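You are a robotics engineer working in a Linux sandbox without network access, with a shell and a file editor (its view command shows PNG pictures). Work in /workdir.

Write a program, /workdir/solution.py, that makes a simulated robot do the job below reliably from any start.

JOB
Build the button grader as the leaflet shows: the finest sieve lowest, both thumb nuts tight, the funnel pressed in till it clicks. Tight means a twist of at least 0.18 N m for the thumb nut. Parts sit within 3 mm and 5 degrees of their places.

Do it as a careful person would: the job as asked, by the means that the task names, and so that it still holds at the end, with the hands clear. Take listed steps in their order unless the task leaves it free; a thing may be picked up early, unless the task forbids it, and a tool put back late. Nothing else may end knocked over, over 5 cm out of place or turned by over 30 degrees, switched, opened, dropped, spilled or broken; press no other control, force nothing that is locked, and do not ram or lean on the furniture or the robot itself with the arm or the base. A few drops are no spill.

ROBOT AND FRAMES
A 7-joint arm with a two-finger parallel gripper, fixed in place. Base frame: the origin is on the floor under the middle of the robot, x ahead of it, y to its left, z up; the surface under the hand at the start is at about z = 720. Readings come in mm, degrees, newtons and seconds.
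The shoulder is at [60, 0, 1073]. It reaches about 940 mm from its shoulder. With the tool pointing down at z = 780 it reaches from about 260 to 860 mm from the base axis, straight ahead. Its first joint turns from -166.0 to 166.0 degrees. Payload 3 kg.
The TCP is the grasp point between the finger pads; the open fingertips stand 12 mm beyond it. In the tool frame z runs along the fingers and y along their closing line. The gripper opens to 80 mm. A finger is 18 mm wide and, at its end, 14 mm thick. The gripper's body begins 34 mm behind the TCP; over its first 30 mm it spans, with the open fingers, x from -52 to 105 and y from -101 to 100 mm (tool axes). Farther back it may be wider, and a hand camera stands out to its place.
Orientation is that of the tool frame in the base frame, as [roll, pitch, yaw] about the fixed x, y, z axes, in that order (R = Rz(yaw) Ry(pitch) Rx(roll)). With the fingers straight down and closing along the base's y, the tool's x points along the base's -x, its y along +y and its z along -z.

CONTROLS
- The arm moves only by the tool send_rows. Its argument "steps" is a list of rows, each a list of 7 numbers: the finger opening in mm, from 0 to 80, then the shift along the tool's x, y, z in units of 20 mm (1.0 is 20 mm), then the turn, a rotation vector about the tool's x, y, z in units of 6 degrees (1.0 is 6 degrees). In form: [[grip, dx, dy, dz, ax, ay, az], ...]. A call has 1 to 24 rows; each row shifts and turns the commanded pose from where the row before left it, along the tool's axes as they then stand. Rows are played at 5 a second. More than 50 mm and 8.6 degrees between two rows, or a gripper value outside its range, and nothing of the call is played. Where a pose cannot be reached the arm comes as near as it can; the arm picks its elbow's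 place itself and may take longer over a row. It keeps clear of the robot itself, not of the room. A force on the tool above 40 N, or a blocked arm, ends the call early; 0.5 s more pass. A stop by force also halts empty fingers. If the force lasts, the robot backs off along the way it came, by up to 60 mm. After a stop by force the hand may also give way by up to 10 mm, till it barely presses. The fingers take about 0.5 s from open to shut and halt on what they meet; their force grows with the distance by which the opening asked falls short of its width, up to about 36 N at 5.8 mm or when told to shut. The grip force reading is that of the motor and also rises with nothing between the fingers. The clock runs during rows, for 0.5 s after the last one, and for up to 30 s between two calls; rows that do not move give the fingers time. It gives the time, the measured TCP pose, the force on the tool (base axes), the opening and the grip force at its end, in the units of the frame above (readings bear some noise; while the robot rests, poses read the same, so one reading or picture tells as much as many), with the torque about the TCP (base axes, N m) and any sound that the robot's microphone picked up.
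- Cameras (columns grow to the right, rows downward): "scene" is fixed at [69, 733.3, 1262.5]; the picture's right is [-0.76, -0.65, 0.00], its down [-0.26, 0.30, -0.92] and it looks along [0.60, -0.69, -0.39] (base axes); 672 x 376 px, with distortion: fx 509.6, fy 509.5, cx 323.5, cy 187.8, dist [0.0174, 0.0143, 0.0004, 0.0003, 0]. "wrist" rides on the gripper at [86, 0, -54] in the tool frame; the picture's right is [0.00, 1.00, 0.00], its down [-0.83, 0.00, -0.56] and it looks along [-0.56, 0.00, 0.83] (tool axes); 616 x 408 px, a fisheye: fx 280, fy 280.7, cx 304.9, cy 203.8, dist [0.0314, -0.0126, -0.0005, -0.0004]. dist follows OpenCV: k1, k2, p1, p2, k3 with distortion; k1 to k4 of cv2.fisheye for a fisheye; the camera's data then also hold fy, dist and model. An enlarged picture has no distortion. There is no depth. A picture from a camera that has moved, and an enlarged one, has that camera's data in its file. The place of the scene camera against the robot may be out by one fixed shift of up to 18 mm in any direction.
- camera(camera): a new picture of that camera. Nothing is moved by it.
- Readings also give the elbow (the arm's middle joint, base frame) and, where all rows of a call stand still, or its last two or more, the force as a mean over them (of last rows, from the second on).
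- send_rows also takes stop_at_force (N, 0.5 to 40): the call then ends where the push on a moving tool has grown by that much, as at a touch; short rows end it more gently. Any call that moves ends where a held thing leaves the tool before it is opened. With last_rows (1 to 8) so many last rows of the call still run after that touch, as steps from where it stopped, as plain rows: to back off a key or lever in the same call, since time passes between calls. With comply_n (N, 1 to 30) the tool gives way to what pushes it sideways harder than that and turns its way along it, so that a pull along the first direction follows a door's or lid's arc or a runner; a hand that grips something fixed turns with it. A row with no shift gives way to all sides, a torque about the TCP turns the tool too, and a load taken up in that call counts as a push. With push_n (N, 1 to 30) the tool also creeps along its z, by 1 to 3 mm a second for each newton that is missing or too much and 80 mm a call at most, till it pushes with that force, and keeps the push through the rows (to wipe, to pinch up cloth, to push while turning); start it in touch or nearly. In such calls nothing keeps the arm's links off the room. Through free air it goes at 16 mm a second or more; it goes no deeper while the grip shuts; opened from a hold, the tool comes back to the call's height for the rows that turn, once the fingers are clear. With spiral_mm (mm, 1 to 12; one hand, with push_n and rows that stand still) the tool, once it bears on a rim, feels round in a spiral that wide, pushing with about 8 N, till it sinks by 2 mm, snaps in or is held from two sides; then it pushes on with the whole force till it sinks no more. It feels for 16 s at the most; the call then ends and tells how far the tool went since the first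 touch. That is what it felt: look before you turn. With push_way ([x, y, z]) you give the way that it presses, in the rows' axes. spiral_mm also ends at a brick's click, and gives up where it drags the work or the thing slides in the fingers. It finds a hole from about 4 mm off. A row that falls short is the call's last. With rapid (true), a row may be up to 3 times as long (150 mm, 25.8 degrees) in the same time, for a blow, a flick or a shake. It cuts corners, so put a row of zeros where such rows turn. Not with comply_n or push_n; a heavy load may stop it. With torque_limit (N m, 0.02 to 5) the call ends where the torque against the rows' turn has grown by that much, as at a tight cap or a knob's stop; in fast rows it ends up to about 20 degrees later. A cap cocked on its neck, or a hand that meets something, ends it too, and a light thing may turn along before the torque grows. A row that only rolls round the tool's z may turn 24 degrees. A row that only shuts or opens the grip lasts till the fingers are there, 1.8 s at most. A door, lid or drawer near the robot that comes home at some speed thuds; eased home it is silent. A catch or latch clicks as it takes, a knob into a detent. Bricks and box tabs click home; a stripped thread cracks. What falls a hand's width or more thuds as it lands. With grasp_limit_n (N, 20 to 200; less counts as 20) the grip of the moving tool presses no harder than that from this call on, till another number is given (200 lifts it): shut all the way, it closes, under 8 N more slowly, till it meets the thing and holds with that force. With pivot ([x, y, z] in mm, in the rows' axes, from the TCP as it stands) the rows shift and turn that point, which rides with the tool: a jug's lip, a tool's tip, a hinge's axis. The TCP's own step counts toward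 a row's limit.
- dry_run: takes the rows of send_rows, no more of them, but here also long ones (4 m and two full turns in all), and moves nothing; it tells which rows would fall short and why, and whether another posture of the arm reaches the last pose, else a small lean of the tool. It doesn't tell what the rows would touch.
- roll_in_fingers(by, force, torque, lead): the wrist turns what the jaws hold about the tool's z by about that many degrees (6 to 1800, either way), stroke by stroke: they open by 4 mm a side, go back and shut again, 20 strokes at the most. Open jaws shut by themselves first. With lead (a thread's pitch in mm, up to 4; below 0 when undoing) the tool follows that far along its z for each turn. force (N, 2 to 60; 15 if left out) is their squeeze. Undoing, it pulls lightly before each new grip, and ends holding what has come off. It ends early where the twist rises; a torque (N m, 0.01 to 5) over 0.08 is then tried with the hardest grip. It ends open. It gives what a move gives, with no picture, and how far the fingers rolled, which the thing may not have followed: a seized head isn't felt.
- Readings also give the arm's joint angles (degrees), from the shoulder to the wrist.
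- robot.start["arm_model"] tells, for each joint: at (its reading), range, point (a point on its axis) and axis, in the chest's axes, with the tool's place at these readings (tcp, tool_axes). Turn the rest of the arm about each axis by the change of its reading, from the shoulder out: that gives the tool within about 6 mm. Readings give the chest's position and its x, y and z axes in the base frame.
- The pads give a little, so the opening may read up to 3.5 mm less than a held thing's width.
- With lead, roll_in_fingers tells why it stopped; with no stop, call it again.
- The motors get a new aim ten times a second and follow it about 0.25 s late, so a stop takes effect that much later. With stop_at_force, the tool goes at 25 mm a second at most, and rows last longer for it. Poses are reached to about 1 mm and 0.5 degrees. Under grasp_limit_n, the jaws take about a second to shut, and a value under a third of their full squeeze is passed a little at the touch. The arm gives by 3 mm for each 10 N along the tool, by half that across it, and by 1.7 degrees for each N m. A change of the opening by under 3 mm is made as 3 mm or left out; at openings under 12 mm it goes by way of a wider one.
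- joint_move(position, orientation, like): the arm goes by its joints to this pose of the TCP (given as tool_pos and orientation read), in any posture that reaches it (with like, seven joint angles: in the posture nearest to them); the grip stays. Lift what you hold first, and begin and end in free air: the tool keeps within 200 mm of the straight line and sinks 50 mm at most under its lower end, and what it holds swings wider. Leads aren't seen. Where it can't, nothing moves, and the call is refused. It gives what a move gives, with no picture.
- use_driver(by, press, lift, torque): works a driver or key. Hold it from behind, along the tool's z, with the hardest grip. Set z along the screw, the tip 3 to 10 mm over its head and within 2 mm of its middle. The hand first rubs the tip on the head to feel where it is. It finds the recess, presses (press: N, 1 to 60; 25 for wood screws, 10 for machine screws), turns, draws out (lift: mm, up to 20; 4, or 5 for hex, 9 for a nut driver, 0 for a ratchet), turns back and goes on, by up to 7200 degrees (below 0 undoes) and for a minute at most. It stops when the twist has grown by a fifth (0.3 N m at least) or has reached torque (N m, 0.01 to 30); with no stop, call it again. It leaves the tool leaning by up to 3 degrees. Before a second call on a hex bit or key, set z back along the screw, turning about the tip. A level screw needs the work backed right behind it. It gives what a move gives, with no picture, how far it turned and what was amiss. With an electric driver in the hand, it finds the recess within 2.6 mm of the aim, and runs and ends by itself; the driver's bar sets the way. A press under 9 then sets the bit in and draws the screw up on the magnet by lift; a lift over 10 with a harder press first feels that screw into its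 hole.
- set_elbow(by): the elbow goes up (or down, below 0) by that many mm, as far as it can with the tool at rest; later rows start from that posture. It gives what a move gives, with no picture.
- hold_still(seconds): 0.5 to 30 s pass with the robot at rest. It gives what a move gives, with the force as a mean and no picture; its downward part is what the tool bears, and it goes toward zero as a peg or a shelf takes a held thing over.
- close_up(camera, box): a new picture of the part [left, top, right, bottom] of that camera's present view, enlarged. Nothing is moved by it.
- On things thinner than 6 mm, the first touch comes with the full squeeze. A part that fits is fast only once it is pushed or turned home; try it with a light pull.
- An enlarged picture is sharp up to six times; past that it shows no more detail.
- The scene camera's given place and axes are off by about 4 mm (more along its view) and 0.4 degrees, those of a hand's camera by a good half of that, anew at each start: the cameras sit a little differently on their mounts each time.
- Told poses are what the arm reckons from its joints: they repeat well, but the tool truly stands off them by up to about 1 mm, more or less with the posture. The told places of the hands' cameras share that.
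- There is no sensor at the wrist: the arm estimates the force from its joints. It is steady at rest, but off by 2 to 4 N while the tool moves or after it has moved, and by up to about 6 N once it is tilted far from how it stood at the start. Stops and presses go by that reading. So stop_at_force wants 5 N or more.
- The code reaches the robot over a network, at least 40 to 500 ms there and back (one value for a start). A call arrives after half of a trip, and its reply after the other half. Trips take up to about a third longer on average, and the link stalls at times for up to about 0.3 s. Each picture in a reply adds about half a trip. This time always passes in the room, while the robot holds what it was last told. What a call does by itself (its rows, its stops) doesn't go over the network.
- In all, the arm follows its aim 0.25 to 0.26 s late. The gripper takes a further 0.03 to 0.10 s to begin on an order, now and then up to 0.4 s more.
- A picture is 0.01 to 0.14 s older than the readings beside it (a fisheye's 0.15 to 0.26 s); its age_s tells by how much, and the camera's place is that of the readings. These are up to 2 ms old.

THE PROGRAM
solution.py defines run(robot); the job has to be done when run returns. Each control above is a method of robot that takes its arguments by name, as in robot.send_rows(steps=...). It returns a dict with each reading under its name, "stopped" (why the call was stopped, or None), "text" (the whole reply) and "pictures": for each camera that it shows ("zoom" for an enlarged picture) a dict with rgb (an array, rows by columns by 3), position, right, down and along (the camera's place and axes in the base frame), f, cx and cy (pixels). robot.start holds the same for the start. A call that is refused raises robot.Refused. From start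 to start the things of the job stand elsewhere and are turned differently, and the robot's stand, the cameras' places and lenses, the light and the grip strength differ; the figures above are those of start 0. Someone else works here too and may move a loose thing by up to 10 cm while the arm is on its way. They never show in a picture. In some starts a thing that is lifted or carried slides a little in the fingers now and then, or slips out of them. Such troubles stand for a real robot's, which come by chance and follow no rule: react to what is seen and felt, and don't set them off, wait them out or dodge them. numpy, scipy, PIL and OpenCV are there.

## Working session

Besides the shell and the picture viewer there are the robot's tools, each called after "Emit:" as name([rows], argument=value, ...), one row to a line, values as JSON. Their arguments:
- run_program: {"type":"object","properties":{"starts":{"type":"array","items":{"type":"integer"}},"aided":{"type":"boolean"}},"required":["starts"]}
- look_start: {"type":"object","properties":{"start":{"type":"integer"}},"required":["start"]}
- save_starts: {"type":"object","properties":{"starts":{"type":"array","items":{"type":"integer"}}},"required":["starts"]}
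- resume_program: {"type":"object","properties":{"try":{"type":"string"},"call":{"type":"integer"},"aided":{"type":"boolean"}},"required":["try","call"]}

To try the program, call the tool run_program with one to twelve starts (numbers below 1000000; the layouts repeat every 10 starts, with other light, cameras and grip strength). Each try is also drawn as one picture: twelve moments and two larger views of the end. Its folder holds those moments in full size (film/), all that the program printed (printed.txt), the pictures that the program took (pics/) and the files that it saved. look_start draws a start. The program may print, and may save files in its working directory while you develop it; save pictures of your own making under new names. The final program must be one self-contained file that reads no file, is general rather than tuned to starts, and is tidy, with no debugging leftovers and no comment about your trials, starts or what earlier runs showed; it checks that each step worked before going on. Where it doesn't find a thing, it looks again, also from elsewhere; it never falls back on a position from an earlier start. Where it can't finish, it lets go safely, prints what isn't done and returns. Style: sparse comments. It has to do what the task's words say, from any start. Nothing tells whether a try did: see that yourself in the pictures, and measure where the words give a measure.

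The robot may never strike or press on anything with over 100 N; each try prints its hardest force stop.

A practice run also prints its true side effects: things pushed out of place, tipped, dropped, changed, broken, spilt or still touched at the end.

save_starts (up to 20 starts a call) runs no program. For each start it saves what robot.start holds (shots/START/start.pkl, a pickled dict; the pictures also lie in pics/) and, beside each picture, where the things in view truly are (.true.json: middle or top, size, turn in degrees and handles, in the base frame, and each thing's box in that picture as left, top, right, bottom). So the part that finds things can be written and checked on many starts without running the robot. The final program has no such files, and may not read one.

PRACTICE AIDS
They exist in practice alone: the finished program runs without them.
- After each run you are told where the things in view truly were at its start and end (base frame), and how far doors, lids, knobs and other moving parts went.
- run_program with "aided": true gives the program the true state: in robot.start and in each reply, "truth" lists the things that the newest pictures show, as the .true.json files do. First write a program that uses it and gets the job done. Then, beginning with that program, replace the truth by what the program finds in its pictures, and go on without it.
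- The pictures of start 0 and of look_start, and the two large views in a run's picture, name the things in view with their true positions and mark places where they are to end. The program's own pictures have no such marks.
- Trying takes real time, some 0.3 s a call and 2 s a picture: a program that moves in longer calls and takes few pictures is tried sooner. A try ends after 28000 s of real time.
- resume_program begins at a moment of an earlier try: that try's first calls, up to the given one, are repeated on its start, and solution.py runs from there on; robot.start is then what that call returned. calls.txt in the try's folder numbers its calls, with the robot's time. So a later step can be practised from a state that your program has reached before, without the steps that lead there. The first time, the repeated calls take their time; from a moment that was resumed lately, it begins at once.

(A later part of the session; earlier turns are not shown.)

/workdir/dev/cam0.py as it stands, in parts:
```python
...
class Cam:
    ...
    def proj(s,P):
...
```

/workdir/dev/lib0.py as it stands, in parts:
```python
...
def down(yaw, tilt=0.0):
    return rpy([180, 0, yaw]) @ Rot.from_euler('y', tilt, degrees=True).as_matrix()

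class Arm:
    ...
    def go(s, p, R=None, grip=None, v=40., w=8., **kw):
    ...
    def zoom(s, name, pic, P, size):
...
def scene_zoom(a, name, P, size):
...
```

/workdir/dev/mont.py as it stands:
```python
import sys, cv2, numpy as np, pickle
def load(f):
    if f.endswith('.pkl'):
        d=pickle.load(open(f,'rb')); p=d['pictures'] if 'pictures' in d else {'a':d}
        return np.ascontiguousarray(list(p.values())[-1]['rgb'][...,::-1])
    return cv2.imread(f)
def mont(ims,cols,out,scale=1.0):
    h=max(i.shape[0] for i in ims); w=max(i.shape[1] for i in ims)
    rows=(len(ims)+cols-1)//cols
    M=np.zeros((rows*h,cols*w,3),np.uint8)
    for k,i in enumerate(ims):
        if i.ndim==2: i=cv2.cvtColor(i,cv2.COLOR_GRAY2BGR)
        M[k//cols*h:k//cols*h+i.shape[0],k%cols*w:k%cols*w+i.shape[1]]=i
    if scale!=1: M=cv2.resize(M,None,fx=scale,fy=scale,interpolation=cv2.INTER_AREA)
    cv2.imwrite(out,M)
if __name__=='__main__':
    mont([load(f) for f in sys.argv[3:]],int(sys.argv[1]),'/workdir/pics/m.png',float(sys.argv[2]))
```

Emit:
run_program(starts=[0], aided=true)

```text
start 0: the program ran to its end; ended at 236 s after 206 calls; force stops 0; side effects: none; picture: runs/006_start0/film.png
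truly, at the start (base frame, mm): catch pan middle [799.0, 272.0, 734.0], turned -90.0 degrees; blue sieve middle [566.0, -15.0, 734.0], turned 178.0 degrees; green sieve middle [498.0, 150.0, 734.0], turned -178.0 degrees; yellow sieve middle [765.0, -236.0, 734.0], turned 99.0 degrees; orange sieve middle [589.0, 264.0, 734.0], turned -88.0 degrees; red sieve middle [693.0, -58.0, 734.0], turned -159.0 degrees; sieve lid middle [700.0, 393.0, 737.0], turned 105.0 degrees; clamp bar middle [820.0, 114.0, 725.0], turned -89.0 degrees; thumb nut middle [811.0, -72.0, 727.0], turned -84.0 degrees; thumb nut middle [625.0, 168.0, 727.0], turned 87.0 degrees; funnel middle [486.0, -185.0, 741.0], turned 29.0 degrees
truly, at the end (base frame, mm): catch pan middle [694.0, 110.0, 746.0], turned -109.0 degrees; blue sieve middle [694.0, 110.0, 768.0], turned 180.0 degrees; green sieve middle [694.0, 110.0, 790.0], turned 163.0 degrees; yellow sieve middle [693.0, 110.0, 812.0], turned 116.0 degrees; orange sieve middle [693.0, 110.0, 834.0], turned -96.0 degrees; red sieve middle [693.0, 110.0, 856.0], turned -153.0 degrees; sieve lid middle [700.0, 393.0, 737.0], turned 105.0 degrees; clamp bar middle [820.0, 114.0, 725.0], turned -89.0 degrees; thumb nut middle [811.0, -72.0, 727.0], turned -84.0 degrees; thumb nut middle [625.0, 168.0, 727.0], turned 87.0 degrees; funnel middle [486.0, -185.0, 741.0], turned 29.0 degrees; leaflet middle [986.0, 50.0, 853.0], turned -93.0 degrees
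truly, parts that move: top chest drawer slides from 0 (shut) to 313 (open) mm: 0 at the start, 0 to 0 on the way, 0 at the end; second chest drawer slides from 0 (shut) to 313 (open) mm: 0 at the start, 0 to 0 on the way, 0 at the end
 w 26.3 0.0 None t 200.0
red0z [274, 135, 497, 284] (616, 616, 3) 651.5 73.8 290.9 [-0.0504 -0.5625 -0.8252] [-0.0504 -0.5625 -0.8252]
go [650.6 -56.1 760. ] err [ 0.71 -0.3  -0.3 ] rot [-0.11 -0.09 -0.17] F [0.3, -0.4, 0.4] w 26.3 0.0 None t 204.6
go [650.6 -56.1 741. ] err [0.01 0.7  0.  ] rot [-0.1   0.01  0.43] F [-0.2, 0.9, -0.1] w 26.3 0.1 None t 206.1
go [650.6 -55.4 741. ] err [ 0.  -0.6  1.2] rot [-0.03 -0.3  -0.1 ] F [1.2, 0.9, 3.6] w 5.6 36.0 None t 207.4
go [650.6 -56.1 800. ] err [-0.89  0.4  -0.8 ] rot [ 0.35  0.47 -0.17] F [0.3, -0.2, -1.2] w 5.6 35.6 None t 208.6
red1z [289, 238, 566, 408] (616, 616, 3) 278.4 18.8 18.8 [-0.061  -0.5558 -0.829 ] [-0.0611 -0.5558 -0.829 ]
   TRUTH [([692.0, -58.0, 790.0], 3, -158.0, [772.0, 807.0])]
go [650.6 -56.1 980. ] err [-0.09  0.4  -0.3 ] rot [-0.38  0.24  0.1 ] F [0.9, 0.0, -1.7] w 5.6 36.3 None t 213.9
go [652.  107.8 980. ] err [ 1.24 -1.    0.5 ] rot [-0.1 -0.2 -0.2] F [1.1, 0.3, 0.2] w 5.6 35.5 None t 216.4
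go [652.  107.8 893. ] err [-0.06  1.7   0.9 ] rot [ 0.1 -0.2  0.3] F [-0.3, -0.1, 0.5] w 5.6 36.1 None t 218.6
red2z [269, 204, 563, 400] (616, 616, 3) 268.1 40.7 40.7 [ 0.0053 -0.5618 -0.8273] [ 0.0052 -0.5617 -0.8273]
   TRUTH [([693.0, 111.0, 885.0], 3, -152.0, [867.0, 902.0])]
go [652.  107.8 875. ] err [-0.06 -0.3  -0.3 ] rot [-0.2  0.1 -0.2] F [0.6, -0.9, -0.7] w 5.6 35.9 None t 223.0
go [652.  107.8 858. ] err [0.64 0.2  6.3 ] rot [ 0.4 -0.8 -0. ] F [0.2, -0.5, 3.3] w 5.6 35.6 stopped in row 1: the force on the tool changed by as much as was asked; the commanded pose now lies on the row's line, as far along as the tool got t 224.8
clock: 224.8
tool_pos: [652.6, 108.0, 864.3]
orientation: [179.2, -0.4, 90.0]
ft_force: [0.2, -0.5, 3.3]
wrist_torque: [-0.07, -0.19, -0.02]
gripper_width: 5.6
gripper_force: 35.6

red3z [288, 228, 559, 408] (616, 616, 3) 277.9 20.1 20.1 [ 0.0087 -0.5567 -0.8307] [ 0.0087 -0.5567 -0.8307]
   TRUTH [([694.0, 110.0, 856.0], 1, -153.0, [842.0, 871.0])]
go [652.3 108.2 864.1] err [-0.8  0.4 -1.6] rot [-0.4  0.7 -0.1] F [-0.5, 0.7, -0.6] w 19.6 0.1 None t 229.4
go [652.  107.8 928. ] err [ 0.54 -0.9   0.9 ] rot [ 0.2 -0.   0. ] F [0.2, 0.3, -0.8] w 19.6 0.0 None t 230.6
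red4z [287, 148, 486, 281] (616, 616, 3) 740.4 48.2 273.2 [-7.000e-04 -5.610e-01 -8.279e-01] [-7.000e-04 -5.610e-01 -8.279e-01]
   TRUTH [([693.0, 110.0, 856.0], 0, -153.0, [842.0, 870.0])]
go [652.  107.8 980. ] err [-0.36  0.2   0.1 ] rot [ 0.2 -0.   0. ] F [1.5, 0.3, 0.3] w 19.6 0.1 None t 235.3
```

```bash
cd /workdir/runs/006_start0; grep -E 'TRUTH|stopped' printed.txt | cut -c1-130; python3 ../../dev/mont.py 2 0.9 catch2.pkl catch3.pkl green2.pkl s0.pkl
```

```text
   TRUTH [([798.0, 270.0, 790.0], 3, -90.0, [772.0, 807.0])]
   TRUTH [([693.0, 111.0, 774.0], 3, -110.0, [757.0, 791.0])]
go [652.  107.8 748. ] err [ 0.64 -0.2   5.9 ] rot [ 0.1 -0.7  0.4] F [1.5, 0.6, 1.8] w 5.9 35.8 stopped in row 1: the force on th
   TRUTH [([694.0, 110.0, 746.0], 1, -110.0, [732.0, 761.0])]
   TRUTH [([694.0, 110.0, 746.0], 0, -110.0, [732.0, 760.0])]
   TRUTH [([565.0, -16.0, 790.0], 3, 178.0, [774.0, 807.0])]
   TRUTH [([693.0, 109.0, 797.0], 3, -180.0, [780.0, 814.0])]
go [652.  107.8 770. ] err [ 1.34 -0.1   5.5 ] rot [-0.1 -0.6 -0.1] F [1.8, 0.6, 0.6] w 5.9 35.7 stopped in row 1: the force on th
   TRUTH [([694.0, 110.0, 769.0], 1, 180.0, [754.0, 783.0])]
   TRUTH [([694.0, 110.0, 768.0], 0, 180.0, [754.0, 782.0])]
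   TRUTH [([497.0, 149.0, 790.0], 3, -179.0, [772.0, 808.0])]
   TRUTH [([693.0, 109.0, 818.0], 3, 163.0, [801.0, 835.0])]
go [652.  107.8 792. ] err [1.24 0.   6.  ] rot [ 0.1 -0.7 -0.1] F [-0.6, 0.4, 1.7] w 5.6 35.6 stopped in row 1: the force on the 
   TRUTH [([694.0, 110.0, 791.0], 1, 163.0, [776.0, 806.0])]
   TRUTH [([694.0, 110.0, 790.0], 0, 163.0, [776.0, 804.0])]
   TRUTH [([765.0, -235.0, 789.0], 3, 98.0, [771.0, 806.0])]
   TRUTH [([693.0, 110.0, 839.0], 3, 117.0, [822.0, 856.0])]
go [652.  107.8 814. ] err [ 1.24 -0.3   6.7 ] rot [ 0.1 -0.9 -0.3] F [-1.5, -0.4, 2.6] w 5.6 36.3 stopped in row 1: the force on 
   TRUTH [([694.0, 109.0, 813.0], 1, 116.0, [798.0, 828.0])]
   TRUTH [([694.0, 109.0, 812.0], 0, 116.0, [798.0, 826.0])]
   TRUTH [([588.0, 263.0, 789.0], 3, -90.0, [773.0, 806.0])]
   TRUTH [([693.0, 111.0, 863.0], 3, -96.0, [846.0, 879.0])]
go [652.  107.8 836. ] err [1.14 0.3  6.1 ] rot [-0.  -0.7  0. ] F [0.6, 0.2, 3.0] w 5.2 36.0 stopped in row 1: the force on the t
   TRUTH [([694.0, 110.0, 835.0], 1, -96.0, [820.0, 849.0])]
   TRUTH [([694.0, 110.0, 834.0], 0, -96.0, [820.0, 848.0])]
   TRUTH [([692.0, -58.0, 790.0], 3, -158.0, [772.0, 807.0])]
   TRUTH [([693.0, 111.0, 885.0], 3, -152.0, [867.0, 902.0])]
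go [652.  107.8 858. ] err [0.64 0.2  6.3 ] rot [ 0.4 -0.8 -0. ] F [0.2, -0.5, 3.3] w 5.6 35.6 stopped in row 1: the force on the 
   TRUTH [([694.0, 110.0, 856.0], 1, -153.0, [842.0, 871.0])]
   TRUTH [([693.0, 110.0, 856.0], 0, -153.0, [842.0, 870.0])]
```

View /workdir/pics/m.png

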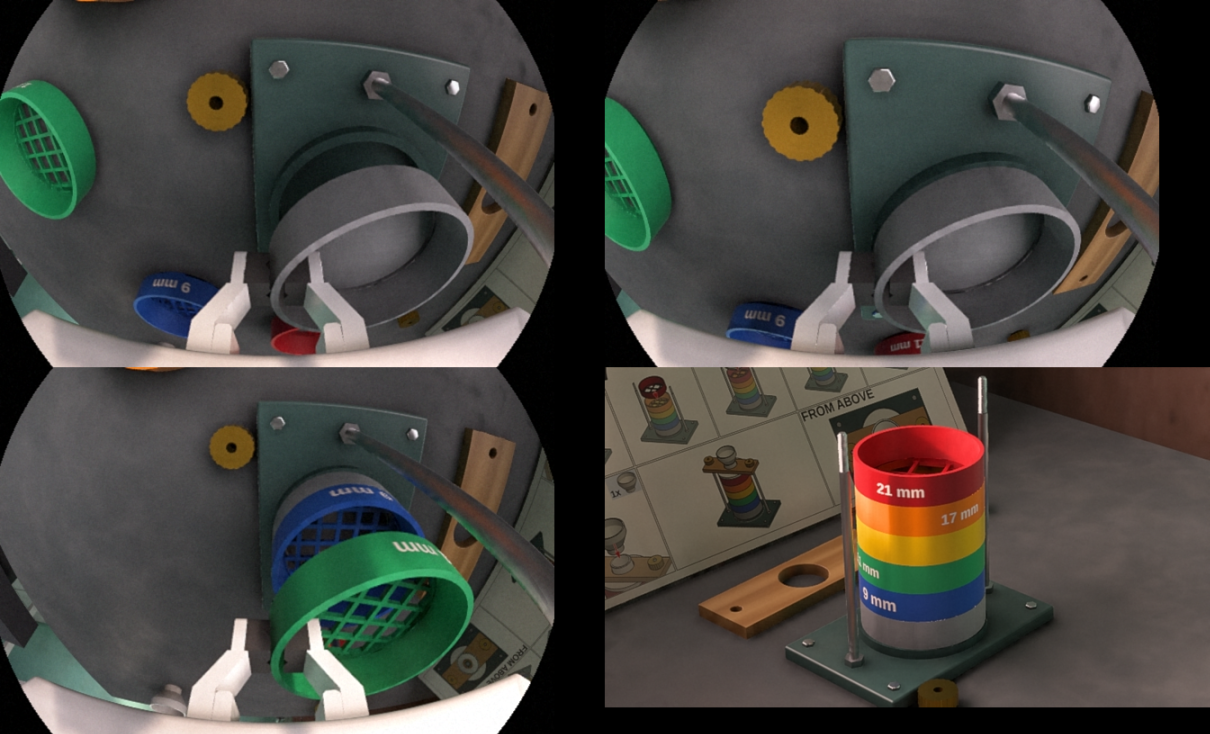

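```bash
cd /workdir && cat >> dev/lib0.py <<'EOF'

def unit(a): return np.array([np.cos(np.radians(a)), np.sin(np.radians(a)), 0])
def tr(a, name):
    print('   TRUTH', [(t['centre'], t['tilt'], t['yaw'], t['foot_top_z']) for t in a.last['truth'] if t['name'] == name])
def look(a, tag, P, size):
    a.r.hold_still(seconds=0.5)
    pic = a.pic(tag); a.zoom(tag + 'z', pic, P, size)
    a.last = a.r.hold_still(seconds=0.5)
def say(a, r):
    a.last = r
    print('  >>', ' | '.join(l for l in r['text'].split('\n') if not l.startswith(('chest', 'elbow', 'joint'))))
EOF
sed -i "/print(name, box/d" dev/lib0.py
cat dev/lib0.py > solution.py && cat >> solution.py <<'EOF'

def run(robot):
    a = Arm(robot)
    B = np.array([695.36, 107.8, 0])
    c = np.array([701, 390.9, 0])
    a.go([*c[:2], 980], down(180), grip=60)
    a.go([*c[:2], 810]); look(a, 'lid0', [*c[:2], 740], 80)
    a.go([*c[:2], 770], down(180))
    a.go([*c[:2], 747], down(180), stop_at_force=8)
    a.go(a.p, grip=0)
    a.go([*c[:2], 800], down(180)); look(a, 'lid1', [*c[:2], 790], 70); tr(a, 'sieve lid')
    a.go([*c[:2], 980]); a.go([*B[:2], 980], down(180))
    a.go([*B[:2], 920], down(180)); look(a, 'lid2', [*B[:2], 900], 70); tr(a, 'sieve lid')
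    a.go([*B[:2], 903], down(180))
    a.go([*B[:2], 885], down(180), stop_at_force=8); look(a, 'lid3', [*B[:2], 880], 70); tr(a, 'sieve lid')
    a.go(a.p, grip=60)
    a.go([*B[:2], 980], down(180)); look(a, 'lid4', [*B[:2], 880], 100); tr(a, 'sieve lid')
    c = np.array([820.75, 112.0, 0])
    a.go([*B[:2], 980], down(91.4), grip=72)
    a.go([800, 112, 960], down(91.4))
    a.go([*c[:2], 810]); look(a, 'bar0', [*c[:2], 730], 130)
    a.go([*c[:2], 755], down(91.4))
    a.go([*c[:2], 734], down(91.4), stop_at_force=8)
    a.go(a.p, grip=0)
    a.go([*c[:2], 800], down(91.4)); look(a, 'bar1', [*c[:2], 795], 100); tr(a, 'clamp bar')
    a.go([800, 112, 960]); a.go([*B[:2], 960], down(90.1))
    a.go([*B[:2], 930], down(90.1)); a.go([*B[:2], 926], down(90.1)); look(a, 'bar2', [*B[:2], 915], 100); tr(a, 'clamp bar')
    a.go([*B[:2], 880], down(90.1), stop_at_force=8); look(a, 'bar3', [*B[:2], 885], 100); tr(a, 'clamp bar')
    a.go(a.p, grip=72)
    a.go([*B[:2], 980], down(90.1)); look(a, 'bar4', [*B[:2], 885], 130); tr(a, 'clamp bar')
    c = np.array([624.94, 165.54, 0])
    a.go([600, 165, 980], down(180), grip=45)
    a.go([*c[:2], 980], down(120))
    a.go([*c[:2], 800], down(120)); look(a, 'nut0', [*c[:2], 734], 50)
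    scene_zoom2 = robot.close_up(camera='scene', box=[230, 150, 360, 230])
EOF
```

```text
(no output)
```

Emit:
resume_program(try="006_start0", call=206, aided=true)

```text
start 0: the program ran to its end; ended at 328 s after 75 calls; force stops 4, the hardest at 44 N; side effects: gr lid is still touched; picture: runs/007_start0/film.png
truly, at the start (base frame, mm): catch pan middle [799.0, 272.0, 734.0], turned -90.0 degrees; blue sieve middle [566.0, -15.0, 734.0], turned 178.0 degrees; green sieve middle [498.0, 150.0, 734.0], turned -178.0 degrees; yellow sieve middle [765.0, -236.0, 734.0], turned 99.0 degrees; orange sieve middle [589.0, 264.0, 734.0], turned -88.0 degrees; red sieve middle [693.0, -58.0, 734.0], turned -159.0 degrees; sieve lid middle [700.0, 393.0, 737.0], turned 105.0 degrees; clamp bar middle [820.0, 114.0, 725.0], turned -89.0 degrees; thumb nut middle [811.0, -72.0, 727.0], turned -84.0 degrees; thumb nut middle [625.0, 168.0, 727.0], turned 87.0 degrees; funnel middle [486.0, -185.0, 741.0], turned 29.0 degrees
truly, at the end (base frame, mm): catch pan middle [694.0, 110.0, 746.0], turned -109.0 degrees; blue sieve middle [695.0, 110.0, 768.0], turned -180.0 degrees; green sieve middle [695.0, 110.0, 790.0], turned 163.0 degrees; yellow sieve middle [695.0, 110.0, 812.0], turned 116.0 degrees; orange sieve middle [695.0, 110.0, 834.0], turned -97.0 degrees; red sieve middle [695.0, 110.0, 856.0], turned -153.0 degrees; clamp bar middle [820.0, 114.0, 725.0], turned -89.0 degrees; thumb nut middle [625.0, 168.0, 727.0], turned 87.0 degrees; funnel middle [486.0, -185.0, 741.0], turned 29.0 degrees; button centre middle [660.0, 495.0, 725.0], turned -90.0 degrees; button centre middle [715.0, 495.0, 725.0], turned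 -90.0 degrees; leaflet middle [986.0, 50.0, 853.0], turned -93.0 degrees; button centre middle [770.0, 495.0, 725.0], turned -90.0 degrees; button back middle [660.0, 555.0, 744.0], turned -90.0 degrees; button back middle [715.0, 555.0, 744.0], turned -90.0 degrees; parts rail middle [715.0, 555.0, 729.0], turned 0.0 degrees
truly, parts that move: top chest drawer slides from 0 (shut) to 313 (open) mm: 0 at the start, 0 to 0 on the way, 0 at the end; second chest drawer slides from 0 (shut) to 313 (open) mm: 0 at the start, 0 to 0 on the way, 0 at the end
112.  755. ] err [-0.95 -0.1  82.8 ] rot [-0.17  2.5   0.5 ] F [1.0, 0.0, 0.3] w 71.6 0.1 stopped in row 3: the force on the tool passed its limit at 44 N (the readings are from after the stop); the commanded pose is now the measured one t 287.8
go [820.8 112.  734. ] err [ -0.35  -0.5  104.6 ] rot [-0.05  1.9   0.4 ] F [1.6, 0.1, 3.1] w 71.6 0.1 stopped in row 1: the force on the tool changed by as much as was asked; the commanded pose now lies on the row's line, as far along as the tool got t 289.2
go [820.4 111.5 838.6] err [ 0.1 -0.3  0.1] rot [-0.1 -0.1  0.1] F [1.4, 0.1, 5.7] w 0.0 27.5 None t 291.3
go [820.8 112.  800. ] err [ 2.35 -0.8  37.8 ] rot [-0.47  2.49  0.39] F [0.7, 1.1, -0.2] w 0.0 0.1 stopped in row 1: the force on the tool passed its limit at 42 N (the readings are from after the stop); the commanded pose is now the measured one t 292.5
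   TRUTH [([820.0, 114.0, 725.0], 0, -89.0, [720.0, 730.0])]
go [800. 112. 960.] err [-0.5  0.  -0.2] rot [ 0.11 -0.4   0.  ] F [1.3, -0.3, -0.4] w 0.0 0.0 None t 298.3
go [695.4 107.8 960. ] err [-0.66  0.6  -0.1 ] rot [-0.1 -0.3  0.2] F [1.2, -0.6, -0.1] w 0.0 0.1 None t 299.9
go [695.4 107.8 930. ] err [ 0.14 -0.3   0.7 ] rot [-0.1  0.2 -0.1] F [0.8, 0.2, -0.1] w 0.0 0.0 None t 300.8
go [695.4 107.8 926. ] err [-0.36 -0.8  -1.4 ] rot [ 0.1  0.  -0.1] F [0.8, -0.7, -0.5] w 0.0 0.0 None t 301.8
   TRUTH [([820.0, 114.0, 725.0], 0, -89.0, [720.0, 730.0])]
go [695.4 107.8 880. ] err [ 0.14 -0.5  30.3 ] rot [ 0.2 -0.1 -0.1] F [0.9, 0.0, 0.5] w 0.0 0.2 stopped in row 2: the force on the tool changed by as much as was asked; the commanded pose now lies on the row's line, as far along as the tool got t 307.1
   TRUTH [([820.0, 114.0, 725.0], 0, -89.0, [720.0, 730.0])]
go [695.5 107.3 910. ] err [ 0.  -0.1  0.1] rot [-0.1  0.1  0. ] F [0.2, -0.2, -2.0] w 71.8 0.0 None t 312.0
go [695.4 107.8 980. ] err [-0.16  0.7  -0.1 ] rot [-0.1  0.1 -0.1] F [-0.1, 1.6, -0.9] w 71.8 0.1 None t 313.1
   TRUTH [([820.0, 114.0, 725.0], 0, -89.0, [720.0, 730.0])]
go [600. 165. 980.] err [ 0.  -0.8 -0.6] rot [-0.1 -0.1  0.1] F [0.2, -1.1, -0.3] w 44.8 0.1 None t 319.9
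go [624.9 165.5 980. ] err [0.16 0.46 0.2 ] rot [-0.01  0.22 -0.3 ] F [0.4, -0.1, 0.0] w 44.8 0.1 None t 322.2
go [624.9 165.5 800. ] err [ 1.06 -0.14 30.5 ] rot [-0.02 -0.36  0.3 ] F [0.7, 0.0, 3.2] w 44.8 0.0 stopped in row 5: the force on the tool passed its limit at 40 N (the readings are from after the stop); the commanded pose is now the measured one t 324.2
```

```bash
cd /workdir/runs/007_start0; head -28 printed.txt | cut -c1-170; ls film; python3 ../../dev/mont.py 2 0.9 lid1z.pkl lid2.pkl bar0.pkl film/05*
```

```text
go [701.  390.9 980. ] err [-0.6  0.  -1.4] rot [-0.4 -0.4  0.1] F [0.1, -0.7, -0.9] w 59.6 0.0 None t 238.9
go [701.  390.9 810. ] err [-1.   0.5  0.4] rot [ 0.1 -0.  -0.2] F [1.3, -0.1, 0.6] w 59.6 0.1 None t 240.9
go [701.  390.9 770. ] err [ 0.   0.  -0.5] rot [-0.3  0.3  0.4] F [1.0, 0.8, 0.4] w 59.6 0.0 None t 245.8
go [701.  390.9 747. ] err [0.4 0.1 0.6] rot [ 0.1 -0.1 -0.1] F [0.9, 0.0, 1.6] w 59.6 0.0 None t 247.5
go [701.4 391.  747.6] err [-0.1  0.1  0. ] rot [0. 0. 0.] F [0.9, 0.0, 1.5] w 35.6 36.2 None t 249.2
go [701.  390.9 800. ] err [-0.1  0.  -0.1] rot [ 0.1 -0.1 -0.1] F [-0.1, -1.1, -0.1] w 35.6 35.9 None t 250.6
   TRUTH [([699.0, 393.0, 789.0], 0, 105.0, [772.0, 806.0])]
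go [701.  390.9 980. ] err [ 0.5 -0.3 -0.2] rot [0.  0.1 0. ] F [2.1, -0.4, -2.5] w 35.6 36.1 None t 255.8
go [695.4 107.8 980. ] err [ 0.04 -0.3  -0.4 ] rot [-0.   0.1  0. ] F [-0.5, -0.5, -1.2] w 35.6 36.1 None t 259.0
go [695.4 107.8 920. ] err [-0.06 -0.6   0.5 ] rot [-0.   0.1  0. ] F [-0.4, 0.2, 0.1] w 35.6 35.6 None t 260.9
   TRUTH [([694.0, 109.0, 910.0], 0, 105.0, [893.0, 927.0])]
go [695.4 107.8 903. ] err [ 0.34  0.   -0.1 ] rot [ 0.3 -0.2 -0.1] F [-0.7, -0.3, -0.1] w 35.6 36.3 None t 265.4
go [695.4 107.8 885. ] err [0.54 0.1  6.4 ] rot [ 0.1 -0.1 -0.1] F [1.3, -1.1, 1.2] w 35.6 35.8 stopped in row 1: the force on the tool changed by as much as was asked; t
   TRUTH [([695.0, 110.0, 881.0], 0, 105.0, [864.0, 898.0])]
go [695.7 107.8 891.4] err [0. 0. 0.] rot [0. 0. 0.] F [1.0, -1.0, 0.3] w 59.6 0.0 None t 271.9
go [695.4 107.8 980. ] err [-0.26  0.4  -0.1 ] rot [-0.2  0.   0. ] F [0.9, -0.7, -0.4] w 59.6 0.1 None t 273.3
   TRUTH [([695.0, 110.0, 881.0], 0, 105.0, [864.0, 898.0])]
go [695.4 107.8 980. ] err [-0.06 -0.1   0.4 ] rot [ 0.1  0.1 -0.1] F [-0.6, 0.9, -0.5] w 71.6 0.0 None t 280.0
go [800. 112. 960.] err [ 0.3  1.4 -0.1] rot [-0.   0.   0.2] F [0.6, 0.5, -0.9] w 71.6 0.1 None t 281.4
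go [820.8 112.  810. ] err [-4.15 -0.6  31.1 ] rot [-0.11  0.3  -0.  ] F [2.0, 0.4, 0.0] w 71.6 0.0 stopped in row 4: the force on the tool passed its limit at 40 N (the 
go [820.8 112.  755. ] err [-0.95 -0.1  82.8 ] rot [-0.17  2.5   0.5 ] F [1.0, 0.0, 0.3] w 71.6 0.1 stopped in row 3: the force on the tool passed its limit at 44 N (the 
go [820.8 112.  734. ] err [ -0.35  -0.5  104.6 ] rot [-0.05  1.9   0.4 ] F [1.6, 0.1, 3.1] w 71.6 0.1 stopped in row 1: the force on the tool changed by as much as was a
go [820.4 111.5 838.6] err [ 0.1 -0.3  0.1] rot [-0.1 -0.1  0.1] F [1.4, 0.1, 5.7] w 0.0 27.5 None t 291.3
go [820.8 112.  800. ] err [ 2.35 -0.8  37.8 ] rot [-0.47  2.49  0.39] F [0.7, 1.1, -0.2] w 0.0 0.1 stopped in row 1: the force on the tool passed its limit at 42 N (the 
   TRUTH [([820.0, 114.0, 725.0], 0, -89.0, [720.0, 730.0])]
go [800. 112. 960.] err [-0.5  0.  -0.2] rot [ 0.11 -0.4   0.  ] F [1.3, -0.3, -0.4] w 0.0 0.0 None t 298.3
go [695.4 107.8 960. ] err [-0.66  0.6  -0.1 ] rot [-0.1 -0.3  0.2] F [1.2, -0.6, -0.1] w 0.0 0.1 None t 299.9
go [695.4 107.8 930. ] err [ 0.14 -0.3   0.7 ] rot [-0.1  0.2 -0.1] F [0.8, 0.2, -0.1] w 0.0 0.0 None t 300.8
00_0s.png
01_21s.png
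02_38s.png
03_60s.png
04_83s.png
05_99s.png
06_124s.png
07_148s.png
08_186s.png
09_231s.png
10_273s.png
11_328s.png
```

View /workdir/pics/m.png

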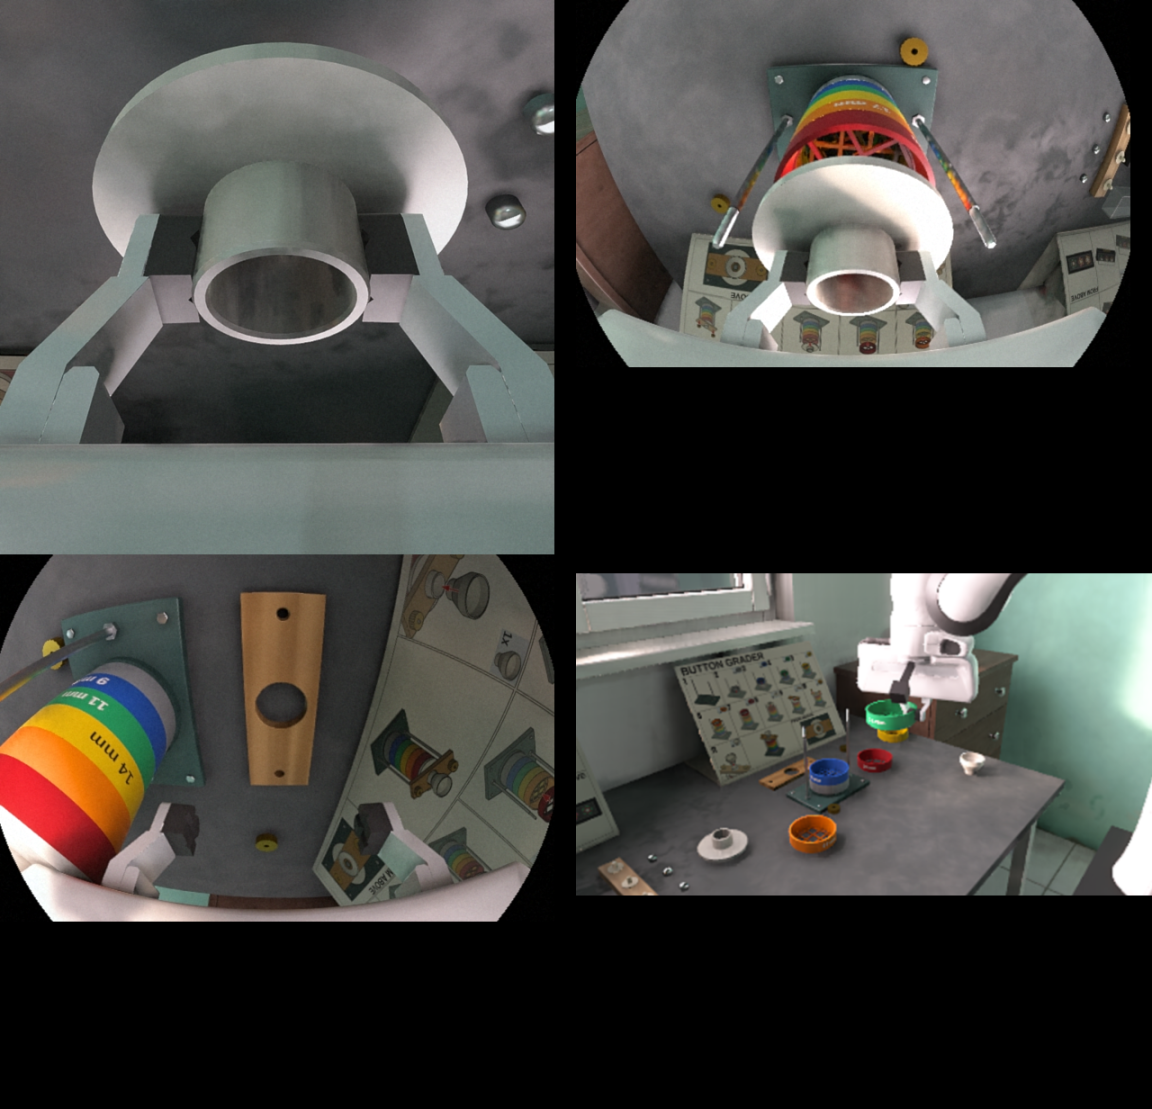

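```bash
cd /workdir && cat dev/lib0.py > solution.py && cat >> solution.py <<'EOF'

def run(robot):
    a = Arm(robot)
    cam = robot.start['pictures']['scene']
    al = np.array(cam['along']); o = np.array(cam['position'])
    best = None
    for az in range(-60, 120, 5):
        for r in (500, 560, 620):
            P = np.array([60, 0, 0]) + unit(az) * r + [0, 0, 1100]
            c = np.array([cam['right'], cam['down'], cam['along']]) @ (P - o)
            s = abs(c[0] / c[2]) + abs(c[1] / c[2] + 0.15)
            if best is None or s < best[0]: best = (s, az, P)
    _, az, P = best
    P[2] = 945
    print(best)
    a.last = robot.joint_move(position=[P[0], P[1], 1050], orientation=[180, 0, ((az + 90 + 180) % 360) - 180], like=[az, 10, 0, 110, 0, 55, 90])
    for k, yaw in enumerate([az + 90, az + 180, az + 270]):
        a.go(P, down(yaw), grip=40)
        r = robot.hold_still(seconds=0.5); a.last = r
        print(r['joint angles'])
        pickle.dump(r['joint angles'], open(f'q{k}.pkl', 'wb'))
        scene_zoom(a, f's{k}', a.p + [0, 0, 130] - unit(az) * 70, 360)
EOF
```

```text
(no output)
```

Emit:
run_program(starts=[0,1,8], aided=true)

```text
start 0: the program ran to its end; ended at 17 s after 10 calls; force stops 0; side effects: none; picture: runs/008_start0/film.png
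truly, at the start (base frame, mm): catch pan middle [799.0, 272.0, 734.0], turned -90.0 degrees; blue sieve middle [566.0, -15.0, 734.0], turned 178.0 degrees; green sieve middle [498.0, 150.0, 734.0], turned -178.0 degrees; yellow sieve middle [765.0, -236.0, 734.0], turned 99.0 degrees; orange sieve middle [589.0, 264.0, 734.0], turned -88.0 degrees; red sieve middle [693.0, -58.0, 734.0], turned -159.0 degrees; sieve lid middle [700.0, 393.0, 737.0], turned 105.0 degrees; clamp bar middle [820.0, 114.0, 725.0], turned -89.0 degrees; thumb nut middle [811.0, -72.0, 727.0], turned -84.0 degrees; thumb nut middle [625.0, 168.0, 727.0], turned 87.0 degrees; funnel middle [486.0, -185.0, 741.0], turned 29.0 degrees
truly, at the end (base frame, mm): catch pan middle [799.0, 272.0, 734.0], turned -90.0 degrees; blue sieve middle [566.0, -15.0, 734.0], turned 178.0 degrees; green sieve middle [498.0, 150.0, 734.0], turned -178.0 degrees; yellow sieve middle [765.0, -236.0, 734.0], turned 99.0 degrees; orange sieve middle [589.0, 264.0, 734.0], turned -88.0 degrees; red sieve middle [693.0, -58.0, 734.0], turned -159.0 degrees; sieve lid middle [700.0, 393.0, 737.0], turned 105.0 degrees; clamp bar middle [820.0, 114.0, 725.0], turned -89.0 degrees; thumb nut middle [811.0, -72.0, 727.0], turned -84.0 degrees; thumb nut middle [625.0, 168.0, 727.0], turned 87.0 degrees; funnel middle [486.0, -185.0, 741.0], turned 29.0 degrees; button centre middle [660.0, 495.0, 725.0], turned -90.0 degrees; button centre middle [715.0, 495.0, 725.0], turned -90.0 degrees; button back middle [660.0, 555.0, 744.0], turned -90.0 degrees; button back middle [715.0, 555.0, 744.0], turned -90.0 degrees; button centre middle [770.0, 495.0, 725.0], turned -90.0 degrees
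(np.float64(0.016155707021192716), 30, array([493.01270189, 250.        , 945.        ]))
go [493. 250. 945.] err [-0.01 -0.5   0.  ] rot [-0.09 -0.05  0.  ] F [0.3, -0.6, 0.3] w 40.0 0.1 None t 5.0
[9.6, 2.7, 20.4, 136.1, -1.6, 41.4, 91.1]
go [493. 250. 945.] err [ 0.39 -0.2  -0.3 ] rot [0.26 0.15 0.1 ] F [-0.4, 0.7, -0.7] w 40.0 0.0 None t 10.0
[7.6, 2.7, 22.3, 136.0, -1.1, 41.5, 0.8]
go [493. 250. 945.] err [ 0.39  0.5  -0.5 ] rot [-0.07 -0.27  0.6 ] F [-1.4, -0.7, 0.4] w 40.0 0.1 None t 15.1
[5.7, 2.7, 24.3, 136.2, -1.9, 41.1, -88.9]

start 1: the program ran to its end; ended at 13 s after 10 calls; force stops 0; side effects: none; picture: runs/008_start1/film.png
truly, at the start (base frame, mm): catch pan middle [540.0, -238.0, 734.0], turned -58.0 degrees; blue sieve middle [559.0, -445.0, 734.0], turned -40.0 degrees; green sieve middle [461.0, 73.0, 734.0], turned -127.0 degrees; yellow sieve middle [712.0, -529.0, 734.0], turned 73.0 degrees; orange sieve middle [465.0, -97.0, 734.0], turned -98.0 degrees; red sieve middle [687.0, -396.0, 734.0], turned -93.0 degrees; sieve lid middle [655.0, 42.0, 737.0], turned -106.0 degrees; clamp bar middle [788.0, -223.0, 725.0], turned 95.0 degrees; thumb nut middle [666.0, -55.0, 727.0], turned 5.0 degrees; thumb nut middle [742.0, -82.0, 727.0], turned -66.0 degrees; funnel middle [500.0, -578.0, 741.0], turned -78.0 degrees; button centre middle [610.0, 145.0, 725.0], turned -90.0 degrees
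truly, at the end (base frame, mm): catch pan middle [540.0, -238.0, 734.0], turned -58.0 degrees; blue sieve middle [559.0, -445.0, 734.0], turned -40.0 degrees; green sieve middle [461.0, 73.0, 734.0], turned -127.0 degrees; yellow sieve middle [712.0, -529.0, 734.0], turned 73.0 degrees; orange sieve middle [465.0, -97.0, 734.0], turned -98.0 degrees; red sieve middle [687.0, -396.0, 734.0], turned -93.0 degrees; sieve lid middle [655.0, 42.0, 737.0], turned -106.0 degrees; clamp bar middle [788.0, -223.0, 725.0], turned 95.0 degrees; thumb nut middle [666.0, -55.0, 727.0], turned 5.0 degrees; thumb nut middle [742.0, -82.0, 727.0], turned -66.0 degrees; funnel middle [500.0, -578.0, 741.0], turned -78.0 degrees
(np.float64(0.12453599498418662), -50, array([ 458.52831801, -474.94755473,  945.        ]))
go [ 458.5 -474.9  945. ] err [0.17 0.15 0.4 ] rot [-0.09 -0.21  0.1 ] F [-0.9, -0.7, 0.8] w 40.0 0.1 None t 4.0
[-44.0, 20.4, -6.3, 110.6, 3.1, 49.0, 87.9]
go [ 458.5 -474.9  945. ] err [0.47 0.55 0.2 ] rot [ 0.28 -0.02  0.3 ] F [-0.2, 0.5, -0.9] w 40.0 0.0 None t 8.0
[-54.0, 20.5, 4.3, 110.3, -1.7, 49.5, 1.1]
go [ 458.5 -474.9  945. ] err [0.57 0.45 0.1 ] rot [-0. -0.  0.] F [-0.9, 0.8, 1.3] w 40.0 0.0 None t 12.1
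[-66.4, 21.3, 17.6, 110.3, -8.2, 49.6, -84.3]

start 8: the program crashed; ended at 0 s after 1 calls; force stops 0; side effects: none; picture: runs/008_start8/film.png
truly, at the start (base frame, mm): catch pan middle [119.0, 734.0, 734.0], turned 9.0 degrees; blue sieve middle [265.0, 542.0, 734.0], turned -21.0 degrees; green sieve middle [8.0, 559.0, 734.0], turned -76.0 degrees; yellow sieve middle [633.0, 462.0, 734.0], turned -98.0 degrees; orange sieve middle [138.0, 609.0, 734.0], turned 1.0 degrees; red sieve middle [483.0, 662.0, 734.0], turned -9.0 degrees; sieve lid middle [-9.0, 741.0, 737.0], turned -96.0 degrees; clamp bar middle [298.0, 764.0, 725.0], turned -8.0 degrees; thumb nut middle [100.0, 487.0, 727.0], turned 16.0 degrees; thumb nut middle [384.0, 538.0, 727.0], turned -177.0 degrees; funnel middle [389.0, 384.0, 741.0], turned 105.0 degrees
truly, at the end (base frame, mm): catch pan middle [119.0, 734.0, 734.0], turned 9.0 degrees; blue sieve middle [265.0, 542.0, 734.0], turned -21.0 degrees; green sieve middle [8.0, 559.0, 734.0], turned -76.0 degrees; yellow sieve middle [633.0, 462.0, 734.0], turned -98.0 degrees; orange sieve middle [138.0, 609.0, 734.0], turned 1.0 degrees; red sieve middle [483.0, 662.0, 734.0], turned -9.0 degrees; sieve lid middle [-9.0, 741.0, 737.0], turned -96.0 degrees; clamp bar middle [298.0, 764.0, 725.0], turned -8.0 degrees; thumb nut middle [100.0, 487.0, 727.0], turned 16.0 degrees; thumb nut middle [384.0, 538.0, 727.0], turned -177.0 degrees; funnel middle [389.0, 384.0, 741.0], turned 105.0 degrees
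(np.float64(0.1419906748734707), 60, array([370.        , 536.93575035, 945.        ]))
Traceback (most recent call last):
  File "solution.py", line 88, in run
    a.last = robot.joint_move(position=[P[0], P[1], 1050], orientation=[180, 0, ((az + 90 + 180) % 360) - 180], like=[az, 10, 0, 110, 0, 55, 90])
             ~~~~~~~~~~~~~~~~^^^^^^^^^^^^^^^^^^^^^^^^^^^^^^^^^^^^^^^^^^^^^^^^^^^^^^^^^^^^^^^^^^^^^^^^^^^^^^^^^^^^^^^^^^^^^^^^^^^^^^^^^^^^^^^^^^^^
Refused: it found no way there; nothing moved
```

```bash
cd /workdir/dev && cat > body0.py <<'EOF'
import numpy as np
from scipy.spatial.transform import Rotation as Rot
AX=np.array([[0,0,1],[0,1,0],[0,0,1],[0,1,0],[0,0,1],[0,1,0],[0,0,1.]])
PT=np.array([[0,0,0],[0,0,0],[0,0,316],[82.5,0,316],[0,0,700],[0,0,700],[-88,0,807.]])
TCP=np.array([-88,0,907.]); SH=np.array([60,0,1073.])
def fk(q):
    R=np.eye(3); t=SH.copy(); F=[]
    for a,p,x in zip(AX,PT,q):
        J=Rot.from_rotvec(a*x,degrees=True).as_matrix(); t=t+R@(p-J@p); R=R@J; F.append((R,t))
    return F
def row(a,b,r,n): return np.c_[np.linspace(a,b,n),np.full(n,r)]
FORE=np.vstack([row([0,85,700],[0,85,700],50,1),row([0,60,700],[0,60,700],52,1),row([0,82,660],[0,60,500],40,5),row([0,20,480],[0,0,380],60,3)])
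WRIST=np.vstack([row([0,-12,700],[0,20,700],52,2),row([-88,0,655],[-88,0,750],46,5),row([-44,0,690],[-44,0,690],52,1)])
HAND=np.vstack([row([0,-80,-55],[0,80,-55],23,9),row([0,-80,-90],[0,85,-90],26,7),row([0,0,-135],[0,0,-135],50,1),
  row([40,-40,-128],[54,-54,-128],27,2),row([40,0,-95],[75,0,-80],10,4),row([91,0,-62],[91,0,-62],20,1),row([-40,0,-65],[-40,0,-90],18,2)])
def balls(q):
    F=fk(q); o=[]
    for (R,t),S in ((F[4],FORE),(F[5],WRIST),(F[6],HAND+[*TCP,0])):
        o.append(np.c_[S[:,:3]@R.T+t,S[:,3]])
    return np.vstack(o)
EOF
python3 - <<'EOF'
from fit0 import *
from body0 import *
from mont import mont
ims=[]
for s,k in ((0,0),(0,2),(1,0),(1,1)):
    c=Cam(f'/workdir/runs/008_start{s}/s{k}.pkl'); q=pickle.load(open(f'/workdir/runs/008_start{s}/q{k}.pkl','rb'))
    F=fk(q); print(F[6][0]@TCP+F[6][1],c.d['tool_pos'])
    im=cv2.resize(np.ascontiguousarray(c.rgb[...,::-1]),None,fx=1.6,fy=1.6,interpolation=cv2.INTER_CUBIC)
    for b in balls(q):
        u=c.proj(b[:3])*1.6; r=b[3]/((b[:3]-c.o)@c.M[2])*c.f[0]*1.6
        cv2.circle(im,(int(u[0]),int(u[1])),int(r),(0,0,255),1,cv2.LINE_AA)
    ims.append(im[:,200:900])
mont(ims,2,'/workdir/pics/m.png')
EOF
```

```text
[493.02 249.95 944.35] [493.3, 249.6, 944.7]
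[493.43 250.2  944.72] [493.4, 250.4, 944.5]
[ 459.46 -473.84  944.98] [458.8, -474.5, 944.9]
[ 458.81 -474.19  944.75] [458.9, -474.5, 945.2]
```

View /workdir/pics/m.png

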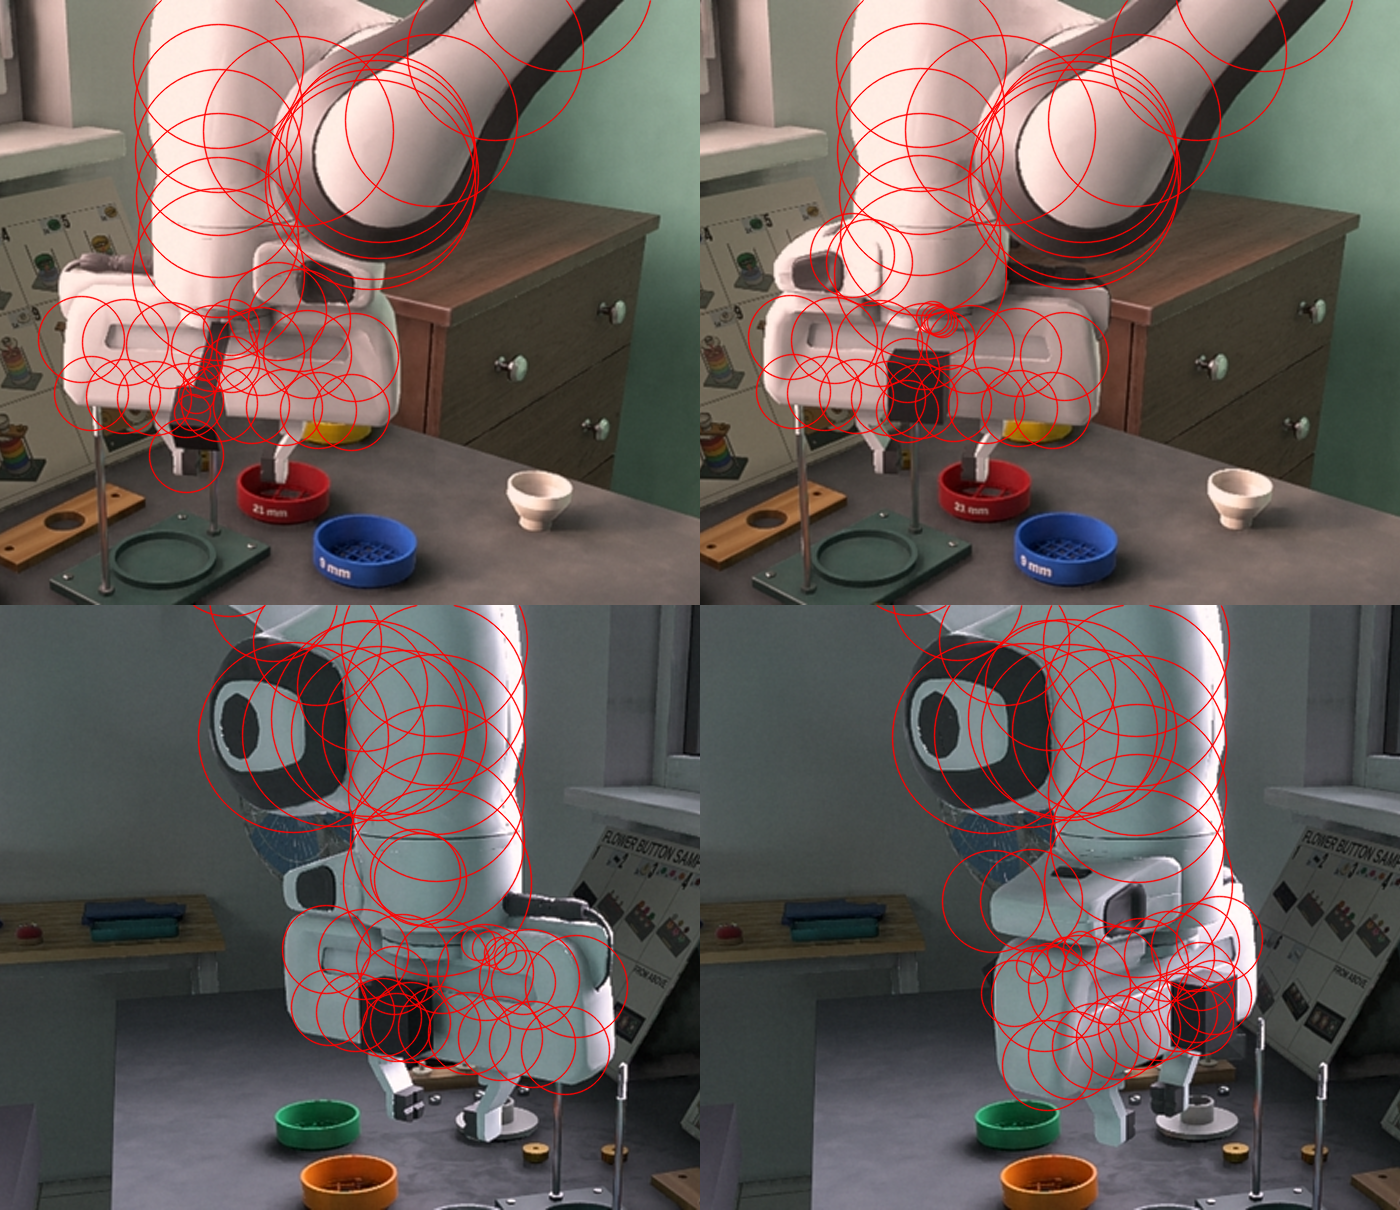

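```bash
cd /workdir && cat dev/lib0.py > solution.py && cat >> solution.py <<'EOF'

def fetch(a, c, yaw, z, op, tilt=0):
    a.go([*c[:2], 975], down(yaw, tilt), grip=op)
    a.go([*c[:2], 800], down(yaw, tilt))
    a.go([*c[:2], z + 25], down(yaw, tilt), stop_at_force=8)
    a.go([*c[:2], z], down(yaw, tilt), stop_at_force=8)
    print(a.last['joint angles'])
    a.go(a.p, grip=0)
    a.go([*c[:2], 975], down(yaw, tilt))
def put(a, c, yaw, z, op):
    a.go([*c[:2], 975], down(yaw))
    a.go([*c[:2], z + 20], down(yaw))
    a.go([*c[:2], z + 10], down(yaw))
    a.go([*c[:2], z - 8], down(yaw), stop_at_force=7)
    a.go(a.p, grip=op)
    a.go([*c[:2], 975], down(yaw))
def run(robot):
    a = Arm(robot)
    T = {t['name']: np.array(t['centre']) + [0.8, -2.2, 0] for t in robot.start['truth']}
    B = np.array([695.36, 107.8, 0])
    a.go([550, 0, 1050], down(135))
    fetch(a, [820.75, 112.0], 91.4, 734, 70)
    put(a, [440, -20], 90, 734, 70)
    fetch(a, [624.94, 165.54], 160, 735, 40)
    put(a, [470, 300], 180, 735, 40)
    fetch(a, [811.8, -74.2], 140, 735, 40)
    put(a, [560, -250], 180, 735, 40)
    top = 738
    for name in ['catch pan', 'blue sieve', 'green sieve', 'yellow sieve', 'orange sieve', 'red sieve']:
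        c = T[name]; az = np.degrees(np.arctan2(c[1], c[0] - 60))
        if name[0] == 'o': az -= 20
        fetch(a, c - unit(az) * 43.4, az + 90, 741, 26)
        put(a, B - unit(0) * 43.4, 90, top + 15, 20)
        top += 22
    fetch(a, [701, 390.9], 180, 747, 60)
    put(a, B, 180, 891, 60)
    c = np.array([440, -20.])
    a.go([*c, 975], down(90), grip=70)
    a.go([*c, 810]); look(a, 'bar0', [*c, 730], 130); tr(a, 'clamp bar')
    fetch(a, c, 90, 734, 70)
    look(a, 'bar1', a.p, 100); tr(a, 'clamp bar')
    a.go([*B[:2], 960], down(90.1))
    a.go([*B[:2], 930], down(90.1)); a.go([*B[:2], 926], down(90.1)); look(a, 'bar2', [*B[:2], 915], 100); tr(a, 'clamp bar')
    a.go([*B[:2], 870], down(90.1), stop_at_force=8); look(a, 'bar3', [*B[:2], 885], 100); tr(a, 'clamp bar')
    a.go(a.p, grip=72)
    a.go([*B[:2], 980], down(90.1)); look(a, 'bar4', [*B[:2], 885], 130); tr(a, 'clamp bar')
    c = np.array([470, 300.])
    a.go([*c, 975], down(180), grip=45)
    a.go([*c, 790], down(180)); look(a, 'nut0', [*c, 734], 50); tr(a, 'thumb nut')
    fetch(a, c, 180, 736, 40)
    look(a, 'nut1', a.p, 50); tr(a, 'thumb nut')
    r = B + unit(90.12) * 68
    a.go([*r[:2], 975], down(180))
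    a.go([*r[:2], 940], down(180)); a.go([*r[:2], 932], down(180)); look(a, 'nut2', a.p + [0, 0, -15], 50); tr(a, 'thumb nut')
EOF
```

```text
(no output)
```

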